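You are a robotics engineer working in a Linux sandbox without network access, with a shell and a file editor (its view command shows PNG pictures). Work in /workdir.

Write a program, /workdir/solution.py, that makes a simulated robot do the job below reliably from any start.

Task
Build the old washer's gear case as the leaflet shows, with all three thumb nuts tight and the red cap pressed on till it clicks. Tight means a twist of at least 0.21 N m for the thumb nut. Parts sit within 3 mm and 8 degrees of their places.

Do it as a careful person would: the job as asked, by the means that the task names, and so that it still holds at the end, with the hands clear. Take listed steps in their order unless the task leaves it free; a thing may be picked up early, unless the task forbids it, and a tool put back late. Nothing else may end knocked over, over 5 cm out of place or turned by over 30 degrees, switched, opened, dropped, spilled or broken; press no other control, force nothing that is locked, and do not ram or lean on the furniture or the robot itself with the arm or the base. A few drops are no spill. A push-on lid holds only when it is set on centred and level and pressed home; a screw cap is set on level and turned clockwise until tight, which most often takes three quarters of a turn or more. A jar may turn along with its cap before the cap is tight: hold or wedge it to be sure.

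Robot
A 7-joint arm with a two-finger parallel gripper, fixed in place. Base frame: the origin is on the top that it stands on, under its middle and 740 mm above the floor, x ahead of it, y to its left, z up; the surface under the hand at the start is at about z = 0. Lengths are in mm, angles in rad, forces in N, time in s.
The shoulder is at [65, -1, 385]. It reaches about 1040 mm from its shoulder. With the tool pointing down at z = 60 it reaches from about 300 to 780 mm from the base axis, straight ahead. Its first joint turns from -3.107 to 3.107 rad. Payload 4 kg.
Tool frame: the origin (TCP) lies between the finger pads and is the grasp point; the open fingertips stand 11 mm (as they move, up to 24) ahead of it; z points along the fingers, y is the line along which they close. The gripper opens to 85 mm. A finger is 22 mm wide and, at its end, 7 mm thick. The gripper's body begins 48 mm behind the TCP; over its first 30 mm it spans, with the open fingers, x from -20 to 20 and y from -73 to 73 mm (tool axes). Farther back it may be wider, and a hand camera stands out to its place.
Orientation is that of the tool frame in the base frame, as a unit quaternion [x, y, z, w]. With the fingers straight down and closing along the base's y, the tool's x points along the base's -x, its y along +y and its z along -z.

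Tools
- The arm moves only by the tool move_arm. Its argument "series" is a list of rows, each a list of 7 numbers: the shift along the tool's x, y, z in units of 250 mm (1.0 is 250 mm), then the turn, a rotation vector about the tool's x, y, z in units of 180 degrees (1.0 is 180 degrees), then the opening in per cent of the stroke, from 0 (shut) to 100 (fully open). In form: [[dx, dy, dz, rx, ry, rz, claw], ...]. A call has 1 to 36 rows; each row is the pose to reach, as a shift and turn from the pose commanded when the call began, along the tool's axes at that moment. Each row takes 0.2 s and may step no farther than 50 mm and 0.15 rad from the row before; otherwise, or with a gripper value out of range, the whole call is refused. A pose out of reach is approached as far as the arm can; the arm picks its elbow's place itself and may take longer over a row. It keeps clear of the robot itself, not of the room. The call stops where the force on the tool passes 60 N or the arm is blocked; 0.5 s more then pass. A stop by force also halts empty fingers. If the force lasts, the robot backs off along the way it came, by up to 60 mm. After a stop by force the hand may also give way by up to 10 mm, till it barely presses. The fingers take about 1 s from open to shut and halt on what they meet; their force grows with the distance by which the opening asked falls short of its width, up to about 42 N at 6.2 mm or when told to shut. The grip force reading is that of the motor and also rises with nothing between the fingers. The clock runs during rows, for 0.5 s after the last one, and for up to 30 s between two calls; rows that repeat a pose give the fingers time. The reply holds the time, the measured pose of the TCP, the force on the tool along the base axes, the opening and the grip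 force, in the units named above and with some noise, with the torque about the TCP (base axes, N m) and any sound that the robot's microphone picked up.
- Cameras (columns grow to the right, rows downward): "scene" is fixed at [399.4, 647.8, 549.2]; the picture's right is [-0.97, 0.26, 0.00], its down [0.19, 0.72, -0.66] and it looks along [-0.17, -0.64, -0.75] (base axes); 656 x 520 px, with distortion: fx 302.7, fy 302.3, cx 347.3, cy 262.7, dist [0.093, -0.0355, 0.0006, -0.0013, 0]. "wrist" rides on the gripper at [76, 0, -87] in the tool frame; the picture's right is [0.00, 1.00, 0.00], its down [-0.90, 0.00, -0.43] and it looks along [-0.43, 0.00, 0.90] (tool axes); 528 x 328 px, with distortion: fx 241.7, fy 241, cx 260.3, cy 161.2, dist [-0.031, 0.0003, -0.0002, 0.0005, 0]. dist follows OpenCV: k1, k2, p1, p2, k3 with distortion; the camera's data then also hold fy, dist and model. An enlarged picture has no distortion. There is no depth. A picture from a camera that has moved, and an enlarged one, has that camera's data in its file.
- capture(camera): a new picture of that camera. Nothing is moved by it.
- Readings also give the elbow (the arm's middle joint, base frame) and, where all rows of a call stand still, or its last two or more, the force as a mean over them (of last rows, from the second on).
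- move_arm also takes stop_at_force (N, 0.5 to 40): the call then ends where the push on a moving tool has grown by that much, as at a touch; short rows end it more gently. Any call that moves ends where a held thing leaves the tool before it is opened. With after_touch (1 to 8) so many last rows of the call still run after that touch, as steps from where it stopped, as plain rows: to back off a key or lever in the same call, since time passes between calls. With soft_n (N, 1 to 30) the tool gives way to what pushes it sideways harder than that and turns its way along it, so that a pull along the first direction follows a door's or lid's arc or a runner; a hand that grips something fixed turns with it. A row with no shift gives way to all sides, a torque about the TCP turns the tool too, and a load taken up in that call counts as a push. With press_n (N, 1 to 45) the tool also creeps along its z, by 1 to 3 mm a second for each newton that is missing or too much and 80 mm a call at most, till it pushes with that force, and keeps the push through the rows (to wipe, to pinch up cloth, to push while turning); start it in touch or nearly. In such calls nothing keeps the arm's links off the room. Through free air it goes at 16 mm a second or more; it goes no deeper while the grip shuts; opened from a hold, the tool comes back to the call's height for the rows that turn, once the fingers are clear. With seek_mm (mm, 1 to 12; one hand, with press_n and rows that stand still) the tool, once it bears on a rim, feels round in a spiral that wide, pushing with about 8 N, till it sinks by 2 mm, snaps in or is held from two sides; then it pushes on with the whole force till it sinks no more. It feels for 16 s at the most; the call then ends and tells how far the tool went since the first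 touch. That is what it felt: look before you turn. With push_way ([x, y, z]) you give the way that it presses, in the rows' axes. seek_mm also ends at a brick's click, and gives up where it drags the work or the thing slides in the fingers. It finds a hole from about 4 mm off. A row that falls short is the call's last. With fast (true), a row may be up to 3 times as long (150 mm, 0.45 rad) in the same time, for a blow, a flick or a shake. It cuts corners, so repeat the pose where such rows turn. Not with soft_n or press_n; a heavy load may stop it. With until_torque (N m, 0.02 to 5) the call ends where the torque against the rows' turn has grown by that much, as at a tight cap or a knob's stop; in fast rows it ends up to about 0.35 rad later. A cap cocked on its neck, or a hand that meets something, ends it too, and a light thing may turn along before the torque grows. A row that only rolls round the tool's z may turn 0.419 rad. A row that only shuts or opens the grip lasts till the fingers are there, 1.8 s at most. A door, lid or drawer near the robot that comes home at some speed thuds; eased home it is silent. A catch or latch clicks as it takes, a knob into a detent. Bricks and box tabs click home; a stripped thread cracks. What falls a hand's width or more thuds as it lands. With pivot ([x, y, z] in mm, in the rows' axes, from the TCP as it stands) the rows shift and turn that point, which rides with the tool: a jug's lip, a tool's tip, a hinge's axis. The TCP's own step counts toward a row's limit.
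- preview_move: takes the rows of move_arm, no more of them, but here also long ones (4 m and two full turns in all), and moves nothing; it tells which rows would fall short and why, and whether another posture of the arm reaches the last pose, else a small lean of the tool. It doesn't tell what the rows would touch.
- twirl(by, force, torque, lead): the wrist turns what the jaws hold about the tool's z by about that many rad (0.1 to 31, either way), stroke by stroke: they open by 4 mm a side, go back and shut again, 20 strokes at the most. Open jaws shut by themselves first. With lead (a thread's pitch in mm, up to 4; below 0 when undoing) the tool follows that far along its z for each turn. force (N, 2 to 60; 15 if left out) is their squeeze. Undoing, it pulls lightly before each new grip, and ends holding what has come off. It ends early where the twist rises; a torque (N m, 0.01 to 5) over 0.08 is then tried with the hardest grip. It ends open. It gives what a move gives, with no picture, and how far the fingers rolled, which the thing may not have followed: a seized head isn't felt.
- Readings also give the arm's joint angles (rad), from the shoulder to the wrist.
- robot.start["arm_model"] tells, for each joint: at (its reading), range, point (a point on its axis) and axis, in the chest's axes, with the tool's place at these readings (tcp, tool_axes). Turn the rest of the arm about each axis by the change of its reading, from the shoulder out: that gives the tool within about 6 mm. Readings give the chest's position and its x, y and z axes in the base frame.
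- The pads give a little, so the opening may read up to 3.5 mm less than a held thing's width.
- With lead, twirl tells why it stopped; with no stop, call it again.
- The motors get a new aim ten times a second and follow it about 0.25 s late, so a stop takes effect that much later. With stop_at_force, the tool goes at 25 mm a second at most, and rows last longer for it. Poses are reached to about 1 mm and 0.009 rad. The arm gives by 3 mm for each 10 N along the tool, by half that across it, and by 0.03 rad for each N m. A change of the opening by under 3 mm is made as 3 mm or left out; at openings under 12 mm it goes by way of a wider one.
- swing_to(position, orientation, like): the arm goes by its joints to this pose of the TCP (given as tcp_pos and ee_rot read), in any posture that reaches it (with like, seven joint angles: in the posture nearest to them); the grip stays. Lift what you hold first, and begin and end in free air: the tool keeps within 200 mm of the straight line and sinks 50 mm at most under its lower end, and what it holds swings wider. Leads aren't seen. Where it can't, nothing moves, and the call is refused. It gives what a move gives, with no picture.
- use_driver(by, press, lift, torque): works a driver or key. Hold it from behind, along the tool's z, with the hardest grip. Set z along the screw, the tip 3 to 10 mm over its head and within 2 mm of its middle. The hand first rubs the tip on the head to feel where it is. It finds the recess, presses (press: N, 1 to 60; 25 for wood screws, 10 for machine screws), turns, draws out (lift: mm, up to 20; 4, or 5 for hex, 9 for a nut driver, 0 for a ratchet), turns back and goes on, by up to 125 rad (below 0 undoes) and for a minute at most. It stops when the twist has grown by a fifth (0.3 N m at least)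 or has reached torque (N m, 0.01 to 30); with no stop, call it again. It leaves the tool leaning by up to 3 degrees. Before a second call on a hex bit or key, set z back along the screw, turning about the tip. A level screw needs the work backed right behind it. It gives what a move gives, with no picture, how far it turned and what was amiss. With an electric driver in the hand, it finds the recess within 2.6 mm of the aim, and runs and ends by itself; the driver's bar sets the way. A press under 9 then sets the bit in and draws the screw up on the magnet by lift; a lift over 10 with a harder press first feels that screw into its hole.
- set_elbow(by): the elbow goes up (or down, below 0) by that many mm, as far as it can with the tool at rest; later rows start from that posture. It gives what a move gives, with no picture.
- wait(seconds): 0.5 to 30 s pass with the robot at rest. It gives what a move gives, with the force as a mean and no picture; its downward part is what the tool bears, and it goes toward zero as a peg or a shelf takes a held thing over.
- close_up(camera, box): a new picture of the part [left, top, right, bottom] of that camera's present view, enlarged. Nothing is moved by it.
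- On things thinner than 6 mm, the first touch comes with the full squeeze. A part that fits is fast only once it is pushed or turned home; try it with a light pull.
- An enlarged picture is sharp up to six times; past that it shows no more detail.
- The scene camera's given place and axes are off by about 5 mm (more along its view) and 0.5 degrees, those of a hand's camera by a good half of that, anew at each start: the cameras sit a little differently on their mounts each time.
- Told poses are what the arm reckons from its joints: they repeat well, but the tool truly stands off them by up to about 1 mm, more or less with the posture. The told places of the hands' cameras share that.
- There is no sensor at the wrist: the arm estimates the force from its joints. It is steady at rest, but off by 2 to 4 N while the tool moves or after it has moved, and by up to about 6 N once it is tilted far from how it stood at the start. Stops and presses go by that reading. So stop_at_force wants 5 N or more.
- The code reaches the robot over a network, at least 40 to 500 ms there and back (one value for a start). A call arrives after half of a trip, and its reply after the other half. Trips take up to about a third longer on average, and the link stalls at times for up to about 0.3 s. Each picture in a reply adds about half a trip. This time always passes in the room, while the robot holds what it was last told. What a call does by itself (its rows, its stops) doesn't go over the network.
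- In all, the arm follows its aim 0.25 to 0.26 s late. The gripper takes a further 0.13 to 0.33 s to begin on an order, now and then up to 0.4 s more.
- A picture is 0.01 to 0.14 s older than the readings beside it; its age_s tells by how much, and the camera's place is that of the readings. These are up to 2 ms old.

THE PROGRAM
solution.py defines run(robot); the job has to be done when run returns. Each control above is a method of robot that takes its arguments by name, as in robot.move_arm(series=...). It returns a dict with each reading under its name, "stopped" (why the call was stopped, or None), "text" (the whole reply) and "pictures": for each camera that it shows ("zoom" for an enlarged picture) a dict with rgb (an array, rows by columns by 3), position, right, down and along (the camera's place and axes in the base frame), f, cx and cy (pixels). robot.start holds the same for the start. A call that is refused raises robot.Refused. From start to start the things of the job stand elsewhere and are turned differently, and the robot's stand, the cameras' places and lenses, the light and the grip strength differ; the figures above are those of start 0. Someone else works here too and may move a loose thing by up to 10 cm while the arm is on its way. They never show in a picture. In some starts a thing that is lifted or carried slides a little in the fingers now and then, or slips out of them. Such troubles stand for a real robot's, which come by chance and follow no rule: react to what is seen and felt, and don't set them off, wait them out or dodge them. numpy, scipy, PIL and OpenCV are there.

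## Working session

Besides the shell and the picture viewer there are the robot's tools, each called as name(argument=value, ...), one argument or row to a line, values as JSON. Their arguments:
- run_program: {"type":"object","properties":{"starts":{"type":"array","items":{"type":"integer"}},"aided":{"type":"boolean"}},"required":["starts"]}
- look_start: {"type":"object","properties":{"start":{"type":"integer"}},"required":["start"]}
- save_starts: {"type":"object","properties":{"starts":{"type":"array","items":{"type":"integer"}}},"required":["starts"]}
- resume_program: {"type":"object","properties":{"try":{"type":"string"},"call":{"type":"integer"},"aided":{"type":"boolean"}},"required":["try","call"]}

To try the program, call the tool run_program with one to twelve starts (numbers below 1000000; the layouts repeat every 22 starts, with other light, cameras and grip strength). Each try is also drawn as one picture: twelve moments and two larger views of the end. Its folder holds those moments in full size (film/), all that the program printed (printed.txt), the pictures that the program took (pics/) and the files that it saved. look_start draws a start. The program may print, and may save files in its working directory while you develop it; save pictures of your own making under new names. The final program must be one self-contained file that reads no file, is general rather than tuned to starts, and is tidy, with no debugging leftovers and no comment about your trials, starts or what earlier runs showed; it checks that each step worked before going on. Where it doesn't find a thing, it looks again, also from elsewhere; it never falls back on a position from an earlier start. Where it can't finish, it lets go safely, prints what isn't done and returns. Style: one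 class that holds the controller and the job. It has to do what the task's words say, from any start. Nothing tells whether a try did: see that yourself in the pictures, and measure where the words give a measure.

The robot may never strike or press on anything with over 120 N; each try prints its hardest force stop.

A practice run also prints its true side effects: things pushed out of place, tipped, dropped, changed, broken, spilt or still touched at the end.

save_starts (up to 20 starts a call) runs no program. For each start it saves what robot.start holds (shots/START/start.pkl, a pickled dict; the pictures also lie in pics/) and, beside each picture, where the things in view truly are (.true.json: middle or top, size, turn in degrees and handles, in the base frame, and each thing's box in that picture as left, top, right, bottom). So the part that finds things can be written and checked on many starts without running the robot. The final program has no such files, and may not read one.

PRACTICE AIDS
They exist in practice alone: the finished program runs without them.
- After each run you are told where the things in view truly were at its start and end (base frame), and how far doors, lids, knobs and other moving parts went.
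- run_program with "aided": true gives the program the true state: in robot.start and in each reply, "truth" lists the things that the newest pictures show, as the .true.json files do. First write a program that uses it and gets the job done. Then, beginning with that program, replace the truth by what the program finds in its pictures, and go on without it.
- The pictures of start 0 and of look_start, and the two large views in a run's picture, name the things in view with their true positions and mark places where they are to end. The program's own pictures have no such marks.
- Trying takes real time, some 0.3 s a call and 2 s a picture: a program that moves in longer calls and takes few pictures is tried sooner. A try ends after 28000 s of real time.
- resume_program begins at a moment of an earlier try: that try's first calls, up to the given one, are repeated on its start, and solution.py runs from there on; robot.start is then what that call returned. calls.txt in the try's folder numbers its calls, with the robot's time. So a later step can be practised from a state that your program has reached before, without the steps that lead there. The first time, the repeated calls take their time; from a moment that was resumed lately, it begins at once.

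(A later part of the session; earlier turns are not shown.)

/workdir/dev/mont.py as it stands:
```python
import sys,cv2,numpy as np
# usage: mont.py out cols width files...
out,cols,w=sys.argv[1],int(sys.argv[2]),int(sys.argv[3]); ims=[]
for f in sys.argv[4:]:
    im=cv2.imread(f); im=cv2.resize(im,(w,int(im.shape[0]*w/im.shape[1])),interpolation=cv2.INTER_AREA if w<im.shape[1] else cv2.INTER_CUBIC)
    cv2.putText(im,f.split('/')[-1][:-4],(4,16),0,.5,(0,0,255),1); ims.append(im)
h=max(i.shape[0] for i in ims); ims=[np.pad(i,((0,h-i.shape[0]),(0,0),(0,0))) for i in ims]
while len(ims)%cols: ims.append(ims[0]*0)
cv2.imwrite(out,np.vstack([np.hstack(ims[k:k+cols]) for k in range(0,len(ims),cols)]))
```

```bash
cd /workdir; for s in 2 4 6; do echo "## $s"; grep -E '^z|^==|^held|left the|twirl|^\[' runs/008_start$s/log.txt | sed -E 's/ None  \[\]//; s/ \[-?0\.[0-9]+, -?0\.[0-9]+, -?0\.[0-9]+\] ([0-9.]+ [0-9.]+)$/ \1/' | cut -c1-420 | head -44; done; cd runs; python3 ../dev/mont.py /tmp/a.png 4 440 008_start2/{ring_sheld,ring_held,cover_done,nut_tw0}.png 008_start3/{ring_sin,cap_pre,cap_held,cap_over,cap_rel,cap_sdone}.png  008_start4/{nut_on,nut_tw0}.png 008_start6/{sun_over,sun_done}.png 008_start1/{ring_sheld,ring_sin}.png
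```

```text
## 2
== pick ring
held [ 0.1 53.3  7.7]
== put ring
z 40 is 39.7 xy [-0.2 -0.1] F [-1.1, 2.5, -0.8] 10.6 31.0
z 32 is 31.7 xy [-0.3 -0.7] F [-1.0, 0.8, -0.5] 10.6 30.8
z 28 is 28.2 xy [-0.3 -0.5] F [-0.4, 0.3, -1.4] 10.6 30.7
z 26 is 25.7 xy [ 0.3 -0.3] F [0.2, 0.2, 0.2] 10.6 30.4
z 24 is 24.4 xy [0.6 0.2] F [0.1, 0.0, -0.6] 10.6 30.5
z 22 is 22.3 xy [0.3 0.2] F [1.1, 1.7, -0.8] 10.6 31.2
z 20 is 22.1 xy [0.4 0.2] F [0.5, 0.4, 2.8] 10.6 31.1
== pick cover
held [-0.2  0.  12.4]
== put cover
z 81 is 81.1 xy [ 0.6 -0.2] F [-1.3, 1.4, -1.6] 38.0 24.2
z 78 is 78.0 xy [ 0.5 -0.4] F [-0.5, 0.4, -2.1] 38.0 24.8
z 70 is 69.9 xy [-0.  -0.4] F [-0.9, 1.7, 0.0] 38.0 24.3
z 62 is 62.1 xy [ 0.4 -0.2] F [-0.8, 0.9, -1.7] 38.0 24.7
z 58 is 59.8 xy [ 0.1 -0.3] F [-1.4, -0.6, 4.2] 38.0 24.0
== pick nut
held [ 0.9  0.  11.2]
== put nut
z 81 is 81.1 xy [ 0. -0.] F [0.4, 1.1, 1.8] 27.7 17.1
z 79 is 78.6 xy [ 0.2 -0.2] F [0.4, 0.9, 1.4] 27.7 17.2
z 77 is 76.8 xy [ 0.  -0.1] F [0.1, 2.0, 1.8] 27.7 17.5
z 75 is 74.6 xy [ 0.3 -0.2] F [-0.3, 2.3, 1.4] 27.7 17.8
z 72 is 71.9 xy [ 0.2 -0.1] F [-0.6, 1.4, 0.3] 27.7 17.1
z 69 is 70.7 xy [0.5 0.1] F [-0.1, 1.4, 2.9] 27.7 17.7
z 66 is 70.6 xy [0.5 0.1] F [-2.3, -0.9, 11.0] 27.7 17.3
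70 [411.6 379.6  93.9] err [0.4 1.1 1.8] [-0.014 -0.008 -2.572] F [-0.3, 1.0, 0.2] T [-0.13, -0.02, -0.1] gap 41.2 0.0 None t 132.6 twirl ['mean force: [-0.08, 1.05, -0.3]', 'fingers rolled: 12.008', 'strokes: 5']
[1.059, 0.913, 0.401, 1.59, -0.473, 0.752, -1.443]
72 [411.6 379.6  93.9] err [ 0.7  1.7 -0.7] [-0.024 -0.012 -2.006] F [-0.2, 0.6, 0.1] T [-0.03, -0.18, -0.04] gap 41.2 0.2 None t 192.8 twirl ['mean force: [-0.3, -0.25, 0.24]', 'fingers rolled: 12.008', 'strokes: 6']
[0.946, 0.901, 0.204, 1.573, -0.236, 0.717, -1.072]
74 [411.6 379.6  93.9] err [ 0.4  1.4 -2.4] [-0.016  0.009  0.011] F [0.3, 0.3, 0.9] T [0.14, -0.04, 0.02] gap 41.2 0.2 None t 268.1 twirl ['mean force: [1.23, 0.78, 0.09]', 'fingers rolled: 11.537', 'strokes: 8']
[0.635, 0.932, -0.325, 1.564, 0.401, 0.731, 0.436]
76 [411.6 379.6  93.9] err [ 0.5  1.1 -3.6] [-0.024  0.014 -1.148] F [0.9, 0.4, 1.0] T [-0.14, 0.01, -0.12] gap 40.3 0.1 the twist at the wrist rose to the torque asked for t 322.9 twirl ['mean force: [0.79, 0.36, 0.92]', 'fingers rolled: 3.787', 'strokes: 8', 'stopped: the twist at the wrist rose to the torque asked for']
[0.792, 0.904, -0.04, 1.564, 0.035, 0.7, -0.422]
## 4
== pick ring
held [ 0.1 53.3 15.6]
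== put ring
z 40 is 39.4 xy [ 0.3 -0.1] F [-1.7, -1.4, 1.2] 10.4 40.8
z 32 is 31.5 xy [ 0.1 -0.2] F [-1.2, -0.7, -0.7] 10.4 40.9
z 28 is 27.4 xy [ 0.1 -0.1] F [-3.9, 0.6, 0.6] 10.4 41.1
z 26 is 25.7 xy [ 0.1 -0.1] F [-2.2, -0.8, 0.7] 10.4 40.4
z 24 is 23.7 xy [0.5 0.5] F [-0.7, 0.2, -0.5] 10.4 40.7
z 22 is 21.7 xy [0.6 0.3] F [-0.9, -0.9, -0.5] 10.4 40.9
z 20 is 21.7 xy [0.7 0.4] F [-1.1, -1.7, 4.7] 10.4 40.9
== pick cover
held [-0.5  0.  11.4]
== put cover
z 81 is 80.5 xy [0.  1.1] F [-2.3, -2.3, -0.3] 38.0 36.3
z 78 is 77.4 xy [0.2 0.7] F [-1.7, -2.0, 1.2] 38.0 36.0
z 70 is 69.8 xy [0.1 0.6] F [-2.0, -0.7, -1.2] 38.0 36.0
z 62 is 62.0 xy [0.4 0.8] F [-1.7, -0.3, 1.4] 38.0 36.4
z 58 is 59.9 xy [0.4 0.4] F [-1.0, 0.2, 6.1] 38.0 36.0
== pick nut
held [-0.3  0.  10. ]
== put nut
z 81 is 80.6 xy [ 0.3 -0.6] F [-1.4, -0.2, 0.8] 27.9 32.2
z 79 is 78.5 xy [ 0.2 -0.4] F [-1.1, 0.4, 1.3] 27.9 31.8
z 77 is 76.4 xy [ 0.3 -0.6] F [0.9, -0.1, 2.6] 27.9 31.3
z 75 is 74.1 xy [ 0.4 -0.4] F [-0.8, -2.7, 2.6] 27.9 31.9
z 72 is 72.2 xy [ 0.5 -0.1] F [-1.0, 0.1, 2.5] 27.9 31.2
z 69 is 72.1 xy [ 0.5 -0.1] F [-1.8, -1.3, 10.7] 27.9 31.3
69 [411.6 380.7  95.5] err [-0.1 -0.7 -0.7] [-0.013 -0.006  1.91 ] F [-0.9, -1.0, 2.3] T [0.16, -0.07, 0.15] gap 41.6 0.0 None t 145.0 twirl ['mean force: [-0.72, -1.11, 1.38]', 'fingers rolled: 16.93', 'strokes: 6']
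[1.279, 1.007, 0.782, 1.628, -0.871, 0.878, -2.95]
71 [411.6 380.7  95.5] err [ 0.1 -0.3 -4.1] [-0.007  0.007  2.076] F [-0.2, -1.2, 1.0] T [0.1, 0.15, -0.1] gap 41.6 0.0 None t 205.8 twirl ['mean force: [-0.23, -1.48, 0.99]', 'fingers rolled: 12.392', 'strokes: 5']
[1.25, 1.0, 0.735, 1.614, -0.824, 0.866, -2.82]
73 [411.6 380.7  95.5] err [ 0.2 -0.1 -4.8] [-0.004 -0.012 -1.907] F [-0.9, -2.6, 2.3] T [0.19, 0.02, -0.07] gap 41.6 0.0 None t 273.7 twirl ['mean force: [-0.75, -2.7, 1.98]', 'fingers rolled: 7.662', 'strokes: 7']
[1.065, 0.92, 0.398, 1.599, -0.468, 0.726, -0.787]
75 [411.6 380.7  95.5] err [ 1.  -0.7 -4.9] [-0.008 -0.019 -2.021] F [-1.2, -0.1, 0.4] T [-0.08, -0.16, 0.01] gap 41.2 0.0 the twist at the wrist rose to the torque asked for t 286.4 twirl ['mean force: [-0.91, -0.4, 0.5]', 'fingers rolled: 0.035', 'strokes: 2', 'stopped: the twist at the wrist rose to the torque asked for']
[1.08, 0.927, 0.426, 1.595, -0.492, 0.74, -0.885]
## 6
== pick bearing1
held [-0.4  0.  16.2]
9 [478. 472. 120.] err [-0.1  0.1  0.3] [ 0.003  0.006 -0.001] F [-1.4, 0.1, -2.9] T [0.13, -0.54, 0.09] gap 19.2 0.0 stopped in row 2: the held thing left the tool; the commanded pose is now the measured one t 12.7  ['stopped in row 2: the held thing left the tool; the commanded pose is now the measured one']
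== pick bearing1
held [ 0.3  0.  15.7]
== put bearing1
z 39 is 41.2 xy [0.4 0.7] F [-1.1, -0.6, 5.8] 26.0 24.8
z 35 is 38.3 xy [0.7 1. ] F [-2.0, 0.8, 6.2] 26.0 24.7
== push bearing1
z 45 is 44.8 xy [-0.3  0.3] F [-1.4, 1.6, 0.6] 15.2 0.6
z 38 is 43.2 xy [-0.5  2. ] F [-5.3, 2.0, 11.9] 15.6 1.7
z 31 is 45.6 xy [1.2 3.5] F [-5.3, -1.3, 32.7] 7.6 22.1
34 [350. 345. 120.] err [  0.4  -0.4 -19.6] [-0.002  0.002 -0.002] F [-1.6, 0.3, -0.7] T [-0.13, -0.22, -0.1] gap 12.8 0.1 stopped in row 2: the held thing left the tool; the commanded pose is now the measured one t 40.0  ['stopped in row 2: the held thing left the tool; the commanded pose is now the measured one']
== pick sun
held [ 0.2  0.  -3.3]
== put sun
z 41 is 46.3 xy [0.2 0.4] F [-3.7, -0.3, 10.6] 12.0 26.6
z 38 is 45.2 xy [0.5 2.1] F [-4.2, -1.5, 14.1] 12.0 26.3
z 35 is 41.4 xy [0.7 2. ] F [-3.6, -1.8, 12.5] 12.0 23.8
z 32 is 38.4 xy [0.7 1.3] F [-3.1, -1.1, 12.2] 12.0 24.2
z 29 is 35.2 xy [0.6 2.1] F [-2.6, -0.9, 12.1] 12.0 24.7
z 26 is 32.8 xy [0.6 2.2] F [-2.2, -0.9, 12.6] 12.0 23.9
== pick ring
held [ 0.3 53.2 11. ]
== put ring
z 40 is 39.7 xy [0.3 0.8] F [-0.5, 0.4, 1.3] 10.4 41.8
z 32 is 39.3 xy [0.9 0.8] F [-3.7, -2.6, 19.8] 10.4 41.7
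== pick cover
held [-0.5  0.  10.9]
== put cover
z 112 is 111.1 xy [0.4 0. ] F [-2.5, 1.6, -3.6] 38.0 27.7
z 100 is 99.4 xy [0.4 0.3] F [-1.2, 1.5, -3.0] 38.0 27.2
z 85 is 84.4 xy [0.6 0.1] F [-0.8, 0.6, -1.2] 38.0 27.3
z 81 is 80.9 xy [0.4 0. ] F [-0.1, -0.1, -1.2] 38.0 27.4
z 78 is 78.2 xy [ 0.5 -0.1] F [-1.1, 0.2, -0.9] 38.0 27.2
z 70 is 70.4 xy [0.3 1. ] F [-1.5, 3.0, -0.9] 38.0 27.2
z 62 is 68.4 xy [1.1 1.4] F [-1.7, 0.8, 12.0] 38.0 27.8
z 58 is 66.9 xy [1.4 1.2] F [-2.6, 0.9, 15.2] 38.0 23.6
== pick seal
held [-0.5  0.  14.3]
== put seal
z 113 is 112.6 xy [0.  0.1] F [-1.5, 0.5, 0.4] 30.0 24.2
z 109 is 108.7 xy [0.2 0.1] F [-2.8, 1.0, 0.9] 30.0 24.4
z 105 is 104.7 xy [0.3 0. ] F [-2.1, 1.1, 0.7] 30.0 23.9
```

View /tmp/a.png

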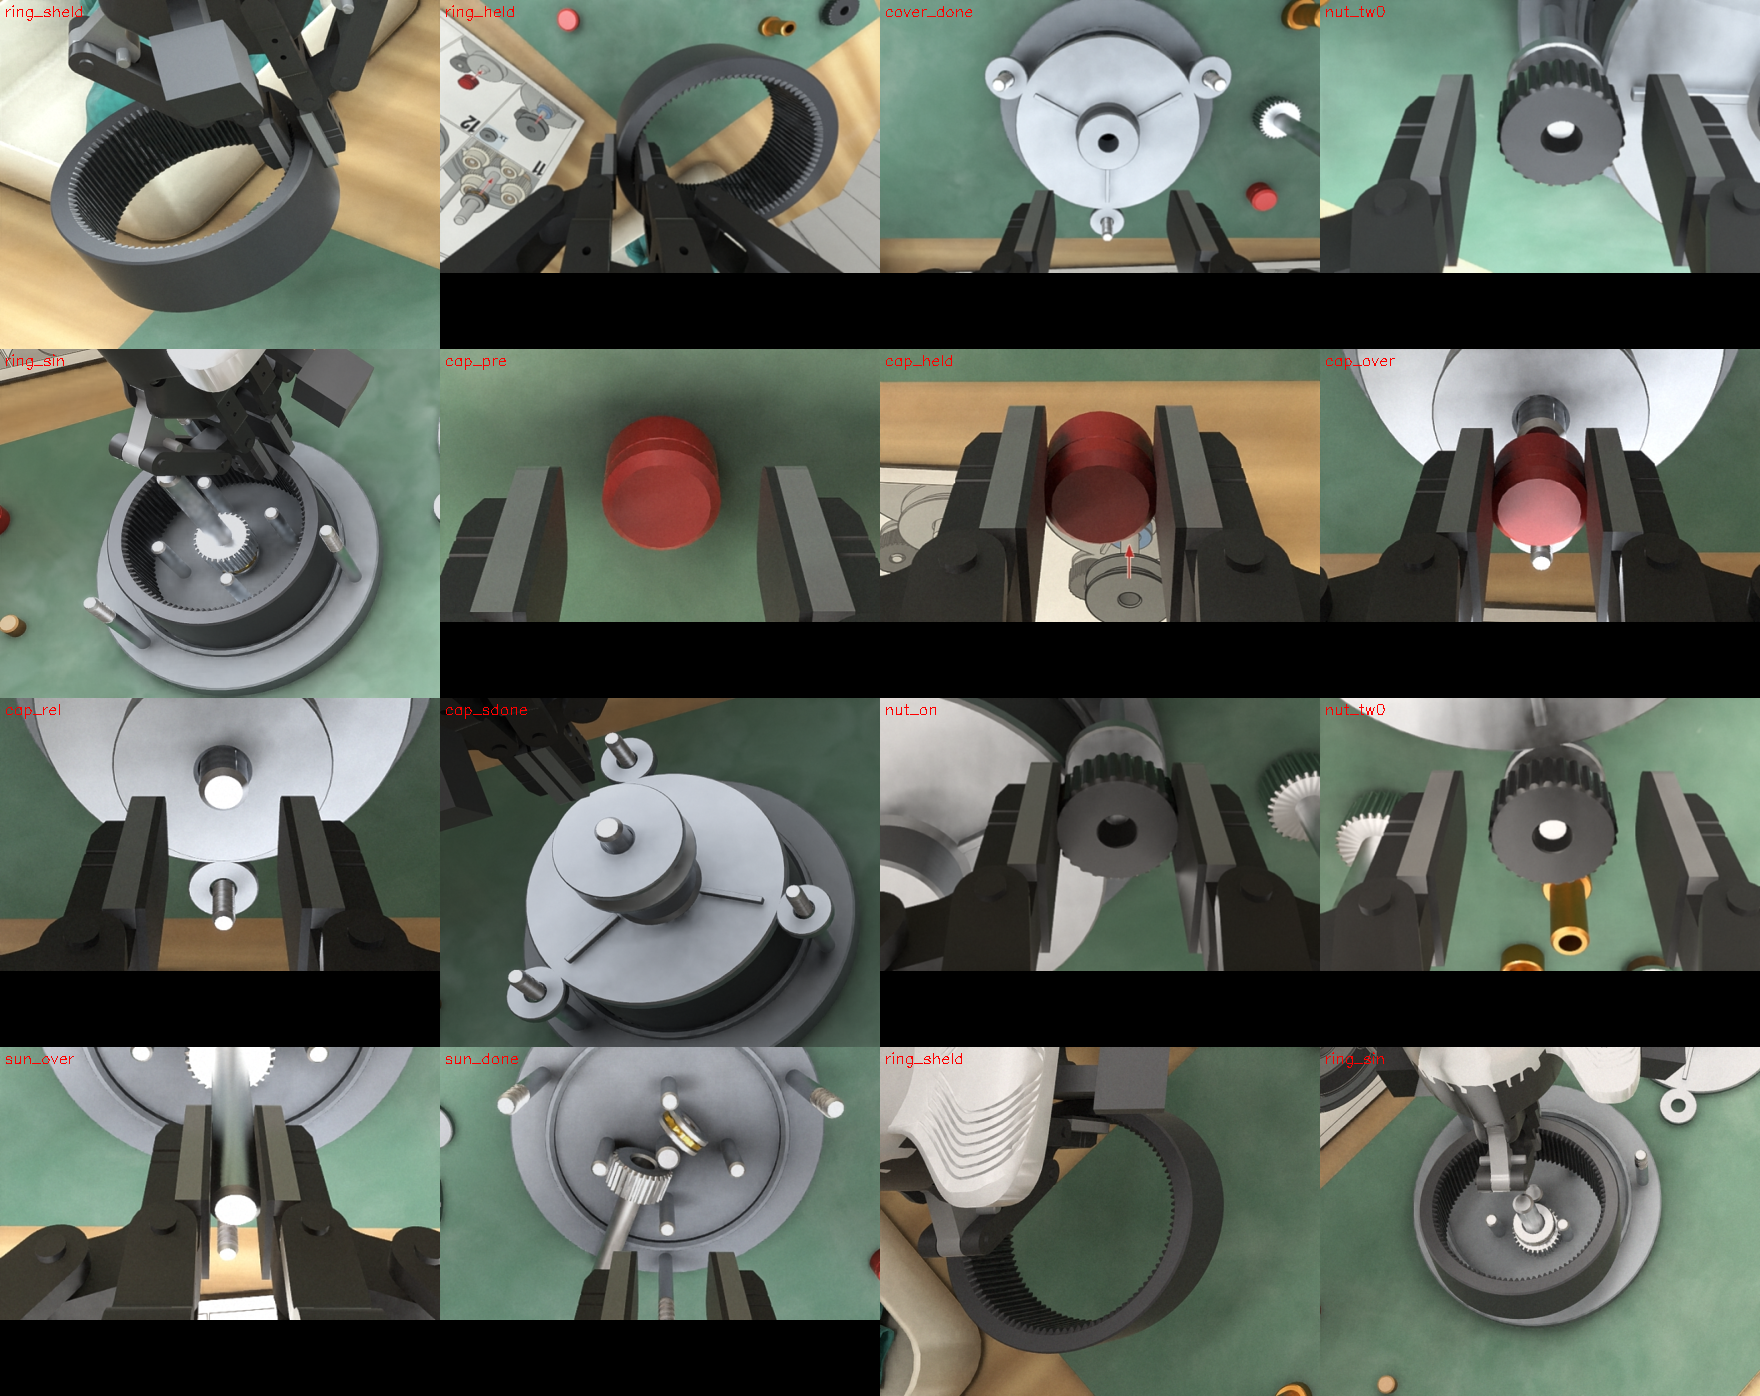

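```bash
cd /workdir; ls; ls runs dev shots; cat dev/base.py; cat dev/vis.py; cat dev/mont.py dev/topng.py dev/brief.sh
```

```text
dev
pics
runs
shots
solution.py
start0
dev:
__pycache__
base.py
brief.sh
mont.py
topng.py
vis.py

runs:
002_start0
003_start0
004_start1
004_start2
005_start0
006_start0
006_start1
006_start2
006_start3
007_start0
007_start1
007_start2
007_start3
007_start4
007_start6
007_start7
007_start8
008_start1
008_start2
008_start3
008_start4
008_start6

shots:
0
1
10
12
14
15
16
17
18
19
2
3
4
6
7
8
9
import numpy as np, time, pickle, os
from scipy.spatial.transform import Rotation as Rot
def down(yaw):
    c,s=np.cos(yaw),np.sin(yaw)
    return np.array([[c,s,0],[s,-c,0],[0,0,-1.]])
CAM=np.array([76,0,-87.]); ALONG=np.array([-.43,0,.903])
class Arm:
    def __init__(s,robot):
        s.robot=robot; s.take(robot.start); s.claw=100 if s.r['finger_gap']>80 else s.r['finger_gap']/.85
        s.cp=s.p.copy(); s.cR=s.R.copy(); s.f=open('log.txt','w'); s.n=0
    def say(s,*a): print(*a,file=s.f,flush=True)
    def take(s,r):
        s.r=r
        if 'tcp_pos' in r:
            s.p=np.array(r['tcp_pos']); s.R=Rot.from_quat(r['ee_rot']).as_matrix()
        return r
    def go(s,p=None,R=None,claw=None,step=45,rest=0,**kw):
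        p=s.cp if p is None else np.array(p,float); R=s.cR if R is None else R
        if claw is not None: s.claw=claw
        d=s.cR.T@(p-s.cp); w=Rot.from_matrix(s.cR.T@R).as_rotvec()
        n=int(max(1,np.ceil(np.linalg.norm(d)/step),np.ceil(np.linalg.norm(w)/.14)))
        rows=[[*(d*k/n/250),*(w*k/n/np.pi),s.claw] for k in range(1,n+1)]
        rows+=[rows[-1]]*rest
        r=s.take(s.robot.move_arm(series=[[float(v) for v in q] for q in rows],**kw))
        s.cp,s.cR=p,R
        s.show(kw)
        if r['stopped'] or 'press_n' in kw or 'soft_n' in kw: s.cp=s.p.copy()
        return r
    def show(s,kw=''):
        r=s.r
        extra=[l for l in r['text'].split('\n') if l.split(':')[0] not in ('t','tcp_pos','ee_rot','force','ft_torque','finger_gap','finger_force','joint angles','elbow','chest position','chest axes','joints allow a turn about the tool\'s z of')]
        s.say(s.robot._n,np.round(s.cp,1),'err',np.round(s.p-s.cp,1),np.round(Rot.from_matrix(s.R@s.cR.T).as_rotvec(),3),'F',r['force'],'T',r['ft_torque'],'gap',r['finger_gap'],r['finger_force'],r['stopped'],'t',r['t'],kw or '',extra or '')
    def snap(s,name,at=None,size=60,cam='wrist'):
        if at is None: r=s.robot.capture(camera=cam)
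        else:
            if cam=='wrist':
                c=s.p+s.R@CAM; al=s.R@ALONG; ri=s.R[:,1]; dn=np.cross(al,ri); f,cx,cy,W,H=241.7,260,161,528,328
            else:
                q=s.scene; c,al,ri,dn,f,cx,cy,W,H=q['position'],q['along'],q['right'],q['down'],q['f'],q['cx'],q['cy'],656,520
            d=np.array(at)-c; z=d@al; u=cx+f*(d@ri)/z; v=cy+f*(d@dn)/z; h=max(f*size/z/2,H/12); w=h*W/H
            box=[max(0,u-w),max(0,v-h),min(W,u+w),min(H,v+h)]
            r=s.robot.close_up(camera=cam,box=[int(round(b)) for b in box])
        pic=dict(list(r['pictures'].values())[0]); pic['tcp']=s.p; pic['R']=s.R; pic['gap']=s.r['finger_gap']
        pickle.dump(pic,open(f'{name}.pkl','wb'))
        s.say('snap',name,s.robot._n)
        return pic
    def view(s,at,dist,yaw,tilt=0):
        R=down(yaw)@Rot.from_rotvec([0,-tilt,0]).as_matrix()
        s.go(np.array(at)-R@(CAM+ALONG*dist),R,rest=1)
def tip(gap): return np.sqrt(57.5**2-(gap/2-5.7)**2)-33.0
class Exp(Arm):
    def go(s,p=None,R=None,claw=None,step=45,rest=0,**kw):
        p=s.cp if p is None else np.array(p,float); R=s.cR if R is None else R
        if claw is not None: s.claw=claw
        d=s.cR.T@(p-s.cp); w=Rot.from_matrix(s.cR.T@R).as_rotvec()
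        n=int(min(36-rest,max(1,np.ceil(np.linalg.norm(d)/step),np.ceil(np.linalg.norm(w)/.14))))
        rows=[[*(d*k/n/250),*(w*k/n/np.pi),s.claw] for k in range(1,n+1)]
        rows+=[rows[-1]]*rest
        r=s.take(s.robot.move_arm(series=[[float(v) for v in q] for q in rows],**kw))
        s.cp,s.cR=p,R
        s.show(kw)
        if r['stopped'] or 'press_n' in kw or 'soft_n' in kw or 'out of reach' in r['text']: s.cp=s.p.copy(); s.cR=s.R.copy(); s.n=1
        elif not kw:
            s.n+=1; g=max(.15,1/s.n); s.cp=s.cp+g*(s.p-s.cp); s.cR=Rot.from_rotvec(g*Rot.from_matrix(s.R@s.cR.T).as_rotvec()).as_matrix()@s.cR
        return r
    def pick(s,name,xy,top,width,depth,yaw=np.pi/2,extra=12,high=150):
        s.say('== pick',name); R=down(yaw)
        s.go([*s.cp[:2],max(high,s.cp[2])]); s.go([*xy,high],R,claw=(width+extra)/.85)
        s.go([*xy,top+24+12],R,rest=1); s.snap(name+'_pre',[*xy,top],max(50,width*1.6))
        z=top-depth+tip(width)
        s.go([*xy,z],R,step=5,stop_at_force=10)
        s.go(claw=max(0,width-7)/.85)
        s.held=s.R.T@(np.array([*xy,top])-s.p); s.held[1]=0; s.say('held',s.held.round(1))
        s.go([*xy,high+10],R); s.width=width
        s.snap(name+'_held',s.p+s.R@s.held,50)
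    def put(s,name,xy,entry,home,h,yaw,drop=0,off=(0,0),free=4,high=150,release=True):
        s.say('== put',name); R=down(yaw)
        at=lambda z:np.array([xy[0]+off[0],xy[1]+off[1],z+h])-R@s.held
        s.go([*at(0)[:2],max(high,at(entry+15)[2])],R); s.go(at(entry+4),R,rest=1)
        s.snap(name+'_over',[*xy,entry+h/2],70 if h<37 else 130); s.snap(name+'_sover',[*xy,entry],120,'scene')
        r=s.go(at(max(home+drop,entry-7)),R,step=1.5,stop_at_force=6)
        if r['stopped']:
            s.go(rest=2,press_n=10,seek_mm=4)
        s.go([*s.cp[:2],at(home+drop-(0 if drop else 1.5))[2]],R,step=2.5,stop_at_force=10)
        s.say('   bottom at',round((s.p+s.R@s.held)[2]-h,1),'home',home)
        s.snap(name+'_sin',[*xy,home+h+20],150,'scene')
        if release:
            s.go(claw=(s.width+free)/.85)
            s.go([*s.cp[:2],max(high,s.cp[2]+40)],R)
            s.snap(name+'_done',[*xy,home+h],110)
import numpy as np,cv2,pickle
from scipy.spatial.transform import Rotation as Rot
from scipy.optimize import least_squares
class View:
    def __init__(s,pic,cal=np.zeros(6)):
        if isinstance(pic,str): pic=pickle.load(open(pic,'rb'))
        s.pic=pic; s.rgb=pic['rgb']; s.img=s.rgb.astype(np.float32)
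        s.C0=np.array(pic['position'],float); A=np.c_[pic['right'],pic['down'],pic['along']]; u,_,vt=np.linalg.svd(A); s.A0=u@vt
        s.f,s.c=pic['f'],np.array([pic['cx'],pic['cy']]); s.set(cal)
    def set(s,cal):
        s.C=s.C0+s.A0@cal[:3]; s.A=s.A0@Rot.from_rotvec(cal[3:6]).as_matrix(); return s
    def px(s,P):
        d=(np.asarray(P,float)-s.C)@s.A
        return s.c+s.f*d[...,:2]/d[...,2:]
    def ray(s,uv):
        uv=np.asarray(uv,float); return np.concatenate([(uv-s.c)/s.f,np.ones(uv.shape[:-1]+(1,))],-1)@s.A.T
    def at(s,uv,z):
        d=s.ray(uv); return s.C+d*((z-s.C[2])/d[...,2:])
    def sample(s,uv,img=None):
        img=s.img if img is None else img
        sh=uv.shape[:-1]; m=uv.reshape(-1,sh[-1],2).astype(np.float32)
        return cv2.remap(img,m,None,cv2.INTER_LINEAR,borderMode=cv2.BORDER_REPLICATE).reshape(sh+img.shape[2:])
def circ(c,r,a):
    return np.asarray(c,float)+np.stack([r*np.cos(a),r*np.sin(a),0*a*r],-1)
def edges(v,c,r,n=48,w=3,pol=0):
    a=np.arange(n)*2*np.pi/n
    p=v.px(circ(c,r,a)); t=v.px(circ(c,r,a+.01))-p; nr=np.c_[t[:,1],-t[:,0]]; nr/=np.linalg.norm(nr,axis=1)[:,None]
    nr*=np.sign(np.sum(nr*(p-v.px(c)),1))[:,None]
    s=np.arange(-w-.5,w+.51,.5); I=v.sample(p[:,None]+nr[:,None]*s[None,:,None])
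    D=I[:,2:]-I[:,:-2]
    g=np.linalg.norm(D,axis=2) if pol==0 else np.maximum(pol*D.mean(2)*1.7,0)
    k=g.argmax(1); ok=(k>0)&(k<g.shape[1]-1); k=np.clip(k,1,g.shape[1]-2); i=np.arange(n)
    a0,b0,c0=g[i,k-1],g[i,k],g[i,k+1]; off=s[1:-1][k]+.5*.5*(a0-c0)/np.minimum(a0-2*b0+c0,-1e-6)
    H,W=v.rgb.shape[:2]; ok&=(p[:,0]>3)&(p[:,0]<W-4)&(p[:,1]>3)&(p[:,1]<H-4)&(b0>6)
    return a[ok],(p+nr*off[:,None])[ok],nr[ok],b0[ok]
def rzmap(vs,xy,rs,zs,n=72):
    a=np.arange(n)*2*np.pi/n; out=[]
    for v in vs:
        M=np.zeros((len(zs),len(rs)))
        for i,z in enumerate(zs):
            P=circ([*xy,z],rs[None,:],a[:,None]); I=v.sample(v.px(P))
            g=np.linalg.norm(np.gradient(I,axis=1),axis=2)/(rs[1]-rs[0]); M[i]=np.sqrt(g).mean(0)
        out.append(M)
    return out
import sys,cv2,numpy as np
# usage: mont.py out cols width files...
out,cols,w=sys.argv[1],int(sys.argv[2]),int(sys.argv[3]); ims=[]
for f in sys.argv[4:]:
    im=cv2.imread(f); im=cv2.resize(im,(w,int(im.shape[0]*w/im.shape[1])),interpolation=cv2.INTER_AREA if w<im.shape[1] else cv2.INTER_CUBIC)
    cv2.putText(im,f.split('/')[-1][:-4],(4,16),0,.5,(0,0,255),1); ims.append(im)
h=max(i.shape[0] for i in ims); ims=[np.pad(i,((0,h-i.shape[0]),(0,0),(0,0))) for i in ims]
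while len(ims)%cols: ims.append(ims[0]*0)
cv2.imwrite(out,np.vstack([np.hstack(ims[k:k+cols]) for k in range(0,len(ims),cols)]))
import pickle,glob,cv2,sys
for d in sys.argv[1:]:
  for f in glob.glob(d+'/*.pkl'):
    p=pickle.load(open(f,'rb'))
    if isinstance(p,dict) and 'rgb' in p: cv2.imwrite(f[:-4]+'.png',p['rgb'][:,:,::-1])
#!/bin/bash
grep -E "==|bottom|stopped|press_n|sound|held|click|thud" $1 | grep -v snap | sed -E 's/T \[[^]]*\] //; s/\(the readings are from after the stop\)//; s/; the commanded pose is now the measured one//' | cut -c1-${2:-330}
```

```bash
cd /workdir; cat solution.py; ls runs/008_start3 runs/008_start3/*/ | head -100
```

```text
import sys,os
sys.path.insert(0,'/workdir/dev')
from base import *
B=np.array([350,345.]); P=np.pi
def trace(a,at,zs,h,xy=B,stop=99):
    for z in zs:
        dz=float(a.cp[2]-at(z)[2]); n=int(np.ceil(abs(dz)/3))
        r=a.robot.move_arm(series=[[0,0,dz*k/n/250,0,0,0,a.claw] for k in range(1,n+1)]); a.take(r); a.cp[2]=at(z)[2]
        q=a.p+a.R@a.held
        a.say('z',z,'is',round(q[2]-h,1),'xy',(q[:2]-xy).round(1),'F',r['force'],r['ft_torque'],r['finger_gap'],r['finger_force'],r['stopped'],r.get('sound',''),[l for l in r['text'].split('\n')[11:] if 'chest' not in l and 'allow' not in l])
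        if r['force'][2]>stop or r['stopped']: break
def carry(a,name,xy,entry,h,yaw,high):
    a.say('== put',name); R=down(yaw); at=lambda z:np.array([*xy,z+h])-R@a.held
    a.go([*a.cp[:2],max(high,a.cp[2])])
    a.go([*at(0)[:2],high],R); a.go(at(entry+3),R,rest=1); a.snap(name+'_over',[*xy,entry+h],60 if name not in('ring','cover') else 170)
    return at
def pick(a,name,*A,**K):
    for k in range(2):
        a.pick(name,*A,**K)
        if a.r['finger_force']>5: return
    raise SystemExit
def push(a,name,top,gap,zs,width,stop=30):
    a.say('== push',name)
    a.go(claw=(width+4)/.85)
    a.go([*B,top+3+tip(gap)]); a.snap(name+'_rel',[*B,top],60); a.go(claw=gap/.85)
    a.held=np.array([0,0,tip(gap)]); trace(a,lambda z:np.array([*B,z+tip(gap)]),zs,0,stop=stop)
    a.snap(name+'_pushed',a.p+a.R@a.held,60); a.snap(name+'_spushed',a.p,150,'scene')
def run(robot):
    st=int(os.getcwd().split('start')[-1])
    a=Exp(robot); a.scene=robot.start['pictures']['scene']
    a.go([420,420,260],down(P/2))
    if st in (1,3,6):
        pick(a,'bearing1',(478,472),25,26,8,high=110)
        at=carry(a,'bearing1',B,43,10,P/4,110); trace(a,at,(39,35),10)
        push(a,'bearing1',51,15,(45,38,31,26,22,18),26)
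        a.go([*B,120]); a.snap('bearing1_done',[*B,32],60)
        pick(a,'sun',(485,340),93,12,28,high=160)
        at=carry(a,'sun',B,43,85,P/2,160); trace(a,at,(41,38,35,32,29,26),85,stop=15)
        a.go(claw=20/.85); a.go([*B,165]); a.snap('sun_done',[*B,80],110)
    if st in (1,):
        pick(a,'bearing2',(528,472),25,26,8,high=160)
        at=carry(a,'bearing2',B,117,10,P/4,160); trace(a,at,(113,109),10)
        push(a,'bearing2',125,15,(118,110,90,70,58,52,48,44),26)
        a.go([*B,165]); a.snap('bearing2_done',[*B,70],110)
    yaw=3*P/4; R=down(yaw); u=np.array([np.cos(-3*P/4),np.sin(-3*P/4)])
    depth={1:10,2:16,3:7,4:10,6:13}[st]
    a.say('== pick ring'); g=np.array([615,298])+53.25*u
    a.go([*a.cp[:2],165]); a.go([*g,165],R,claw=24/.85); a.go([*g,80]); a.go([*g,46-depth+tip(10)],step=5,stop_at_force=10); a.go(claw=0)
    a.held=a.R.T@(np.array([615,298,46])-a.p); a.say('held',a.held.round(1)); a.snap('ring_grip',[615,298,46],170)
    a.go([*g,185]); a.snap('ring_held',a.p+a.R@a.held,170); a.snap('ring_sheld',a.p+a.R@a.held,170,'scene')
    at=carry(a,'ring',B,48,38,yaw,185); trace(a,at,(40,32,28,26,24,22,20),38,stop=10)
    a.snap('ring_in',[*B,60],170); a.snap('ring_sin',[*B,80],190,'scene')
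    a.go(claw=15/.85); a.go([*a.cp[:2],170]); a.go([*B,170],down(P/2)); a.snap('ring_done',[*B,60],170)
    if st==1: return
    pick(a,'cover',(160,315),29,38,11,high=175)
    at=carry(a,'cover',B,117 if st in(3,6) else 82,21,P/2,175); trace(a,at,(112,100,85,81,78,70,62,58) if st in(3,6) else (81,78,70,62,58),21,stop=12)
    a.go(claw=46/.85); a.go([*B,170]); a.snap('cover_done',[*B,70],170)
    if st in (2,4):
        S=B+71*np.array([np.cos(P/6),np.sin(P/6)])
        pick(a,'nut',(585,472),24,28,13,high=130)
        at=carry(a,'nut',S,82,16,P/2,130); trace(a,at,(81,79,77,75,72,69,66,63),16,S,stop=7)
        a.go(claw=0); a.snap('nut_on',[*S,90],60)
        for k in range(4):
            a.take(robot.twirl(by=12 if st==2 else 31,torque=.25,lead=1.25)); a.show('twirl'); a.say(a.r['joint angles']); a.snap(f'nut_tw{k}',[*S,85],60)
            if 'twist' in a.r['text'] or 'tight' in a.r['text']: break
    else:
        pick(a,'seal',(25,270),25,30,8,high=160)
        at=carry(a,'seal',B,117,10,P/2,160); trace(a,at,(113,109,105),10,stop=8)
        push(a,'seal',125,15,(118,110,100,91,85,81,77),30)
        a.go([*B,165]); a.snap('seal_done',[*B,95],80)
        pick(a,'pulley',(28,345),24,56,14,high=160)
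        at=carry(a,'pulley',B,117,16,P/2,160); trace(a,at,(113,109,100,92,89),16,stop=8)
        a.go(claw=66/.85); a.go([*B,170]); a.snap('pulley_done',[*B,107],80)
        pick(a,'cap',(490,270),22,20,10,high=160)
        at=carry(a,'cap',B,117,14,P/2,160); trace(a,at,(115,112,109,106),14,stop=8)
        push(a,'cap',131,0,(128,124,120,116,112,108,104,100),20,stop=45)
        a.go([*B,175]); a.snap('cap_done',[*B,115],60); a.snap('cap_sdone',[*B,90],150,'scene')
runs/008_start3:
bearing1_done.pkl
bearing1_done.png
bearing1_held.pkl
bearing1_held.png
bearing1_over.pkl
bearing1_over.png
bearing1_pre.pkl
bearing1_pre.png
bearing1_pushed.pkl
bearing1_pushed.png
bearing1_rel.pkl
bearing1_rel.png
bearing1_spushed.pkl
bearing1_spushed.png
calls.txt
cap_done.pkl
cap_done.png
cap_held.pkl
cap_held.png
cap_over.pkl
cap_over.png
cap_pre.pkl
cap_pre.png
cap_pushed.pkl
cap_pushed.png
cap_rel.pkl
cap_rel.png
cap_sdone.pkl
cap_sdone.png
cap_spushed.pkl
cap_spushed.png
cover_done.pkl
cover_done.png
cover_held.pkl
cover_held.png
cover_over.pkl
cover_over.png
cover_pre.pkl
cover_pre.png
film
film.png
log.txt
pics
printed.txt
pulley_done.pkl
pulley_done.png
pulley_held.pkl
pulley_held.png
pulley_over.pkl
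pulley_over.png
pulley_pre.pkl
pulley_pre.png
ring_done.pkl
ring_done.png
ring_grip.pkl
ring_grip.png
ring_held.pkl
ring_held.png
ring_in.pkl
ring_in.png
ring_over.pkl
ring_over.png
ring_sheld.pkl
ring_sheld.png
ring_sin.pkl
ring_sin.png
seal_done.pkl
seal_done.png
seal_held.pkl
seal_held.png
seal_over.pkl
seal_over.png
seal_pre.pkl
seal_pre.png
seal_pushed.pkl
seal_pushed.png
seal_rel.pkl
seal_rel.png
seal_spushed.pkl
seal_spushed.png
solution.py
sun_done.pkl
sun_done.png
sun_held.pkl
sun_held.png
sun_over.pkl
sun_over.png
sun_pre.pkl
sun_pre.png

runs/008_start3/film/:
00_0s.png
01_17s.png
02_28s.png
03_45s.png
04_62s.png
05_80s.png
06_92s.png
07_110s.png
```

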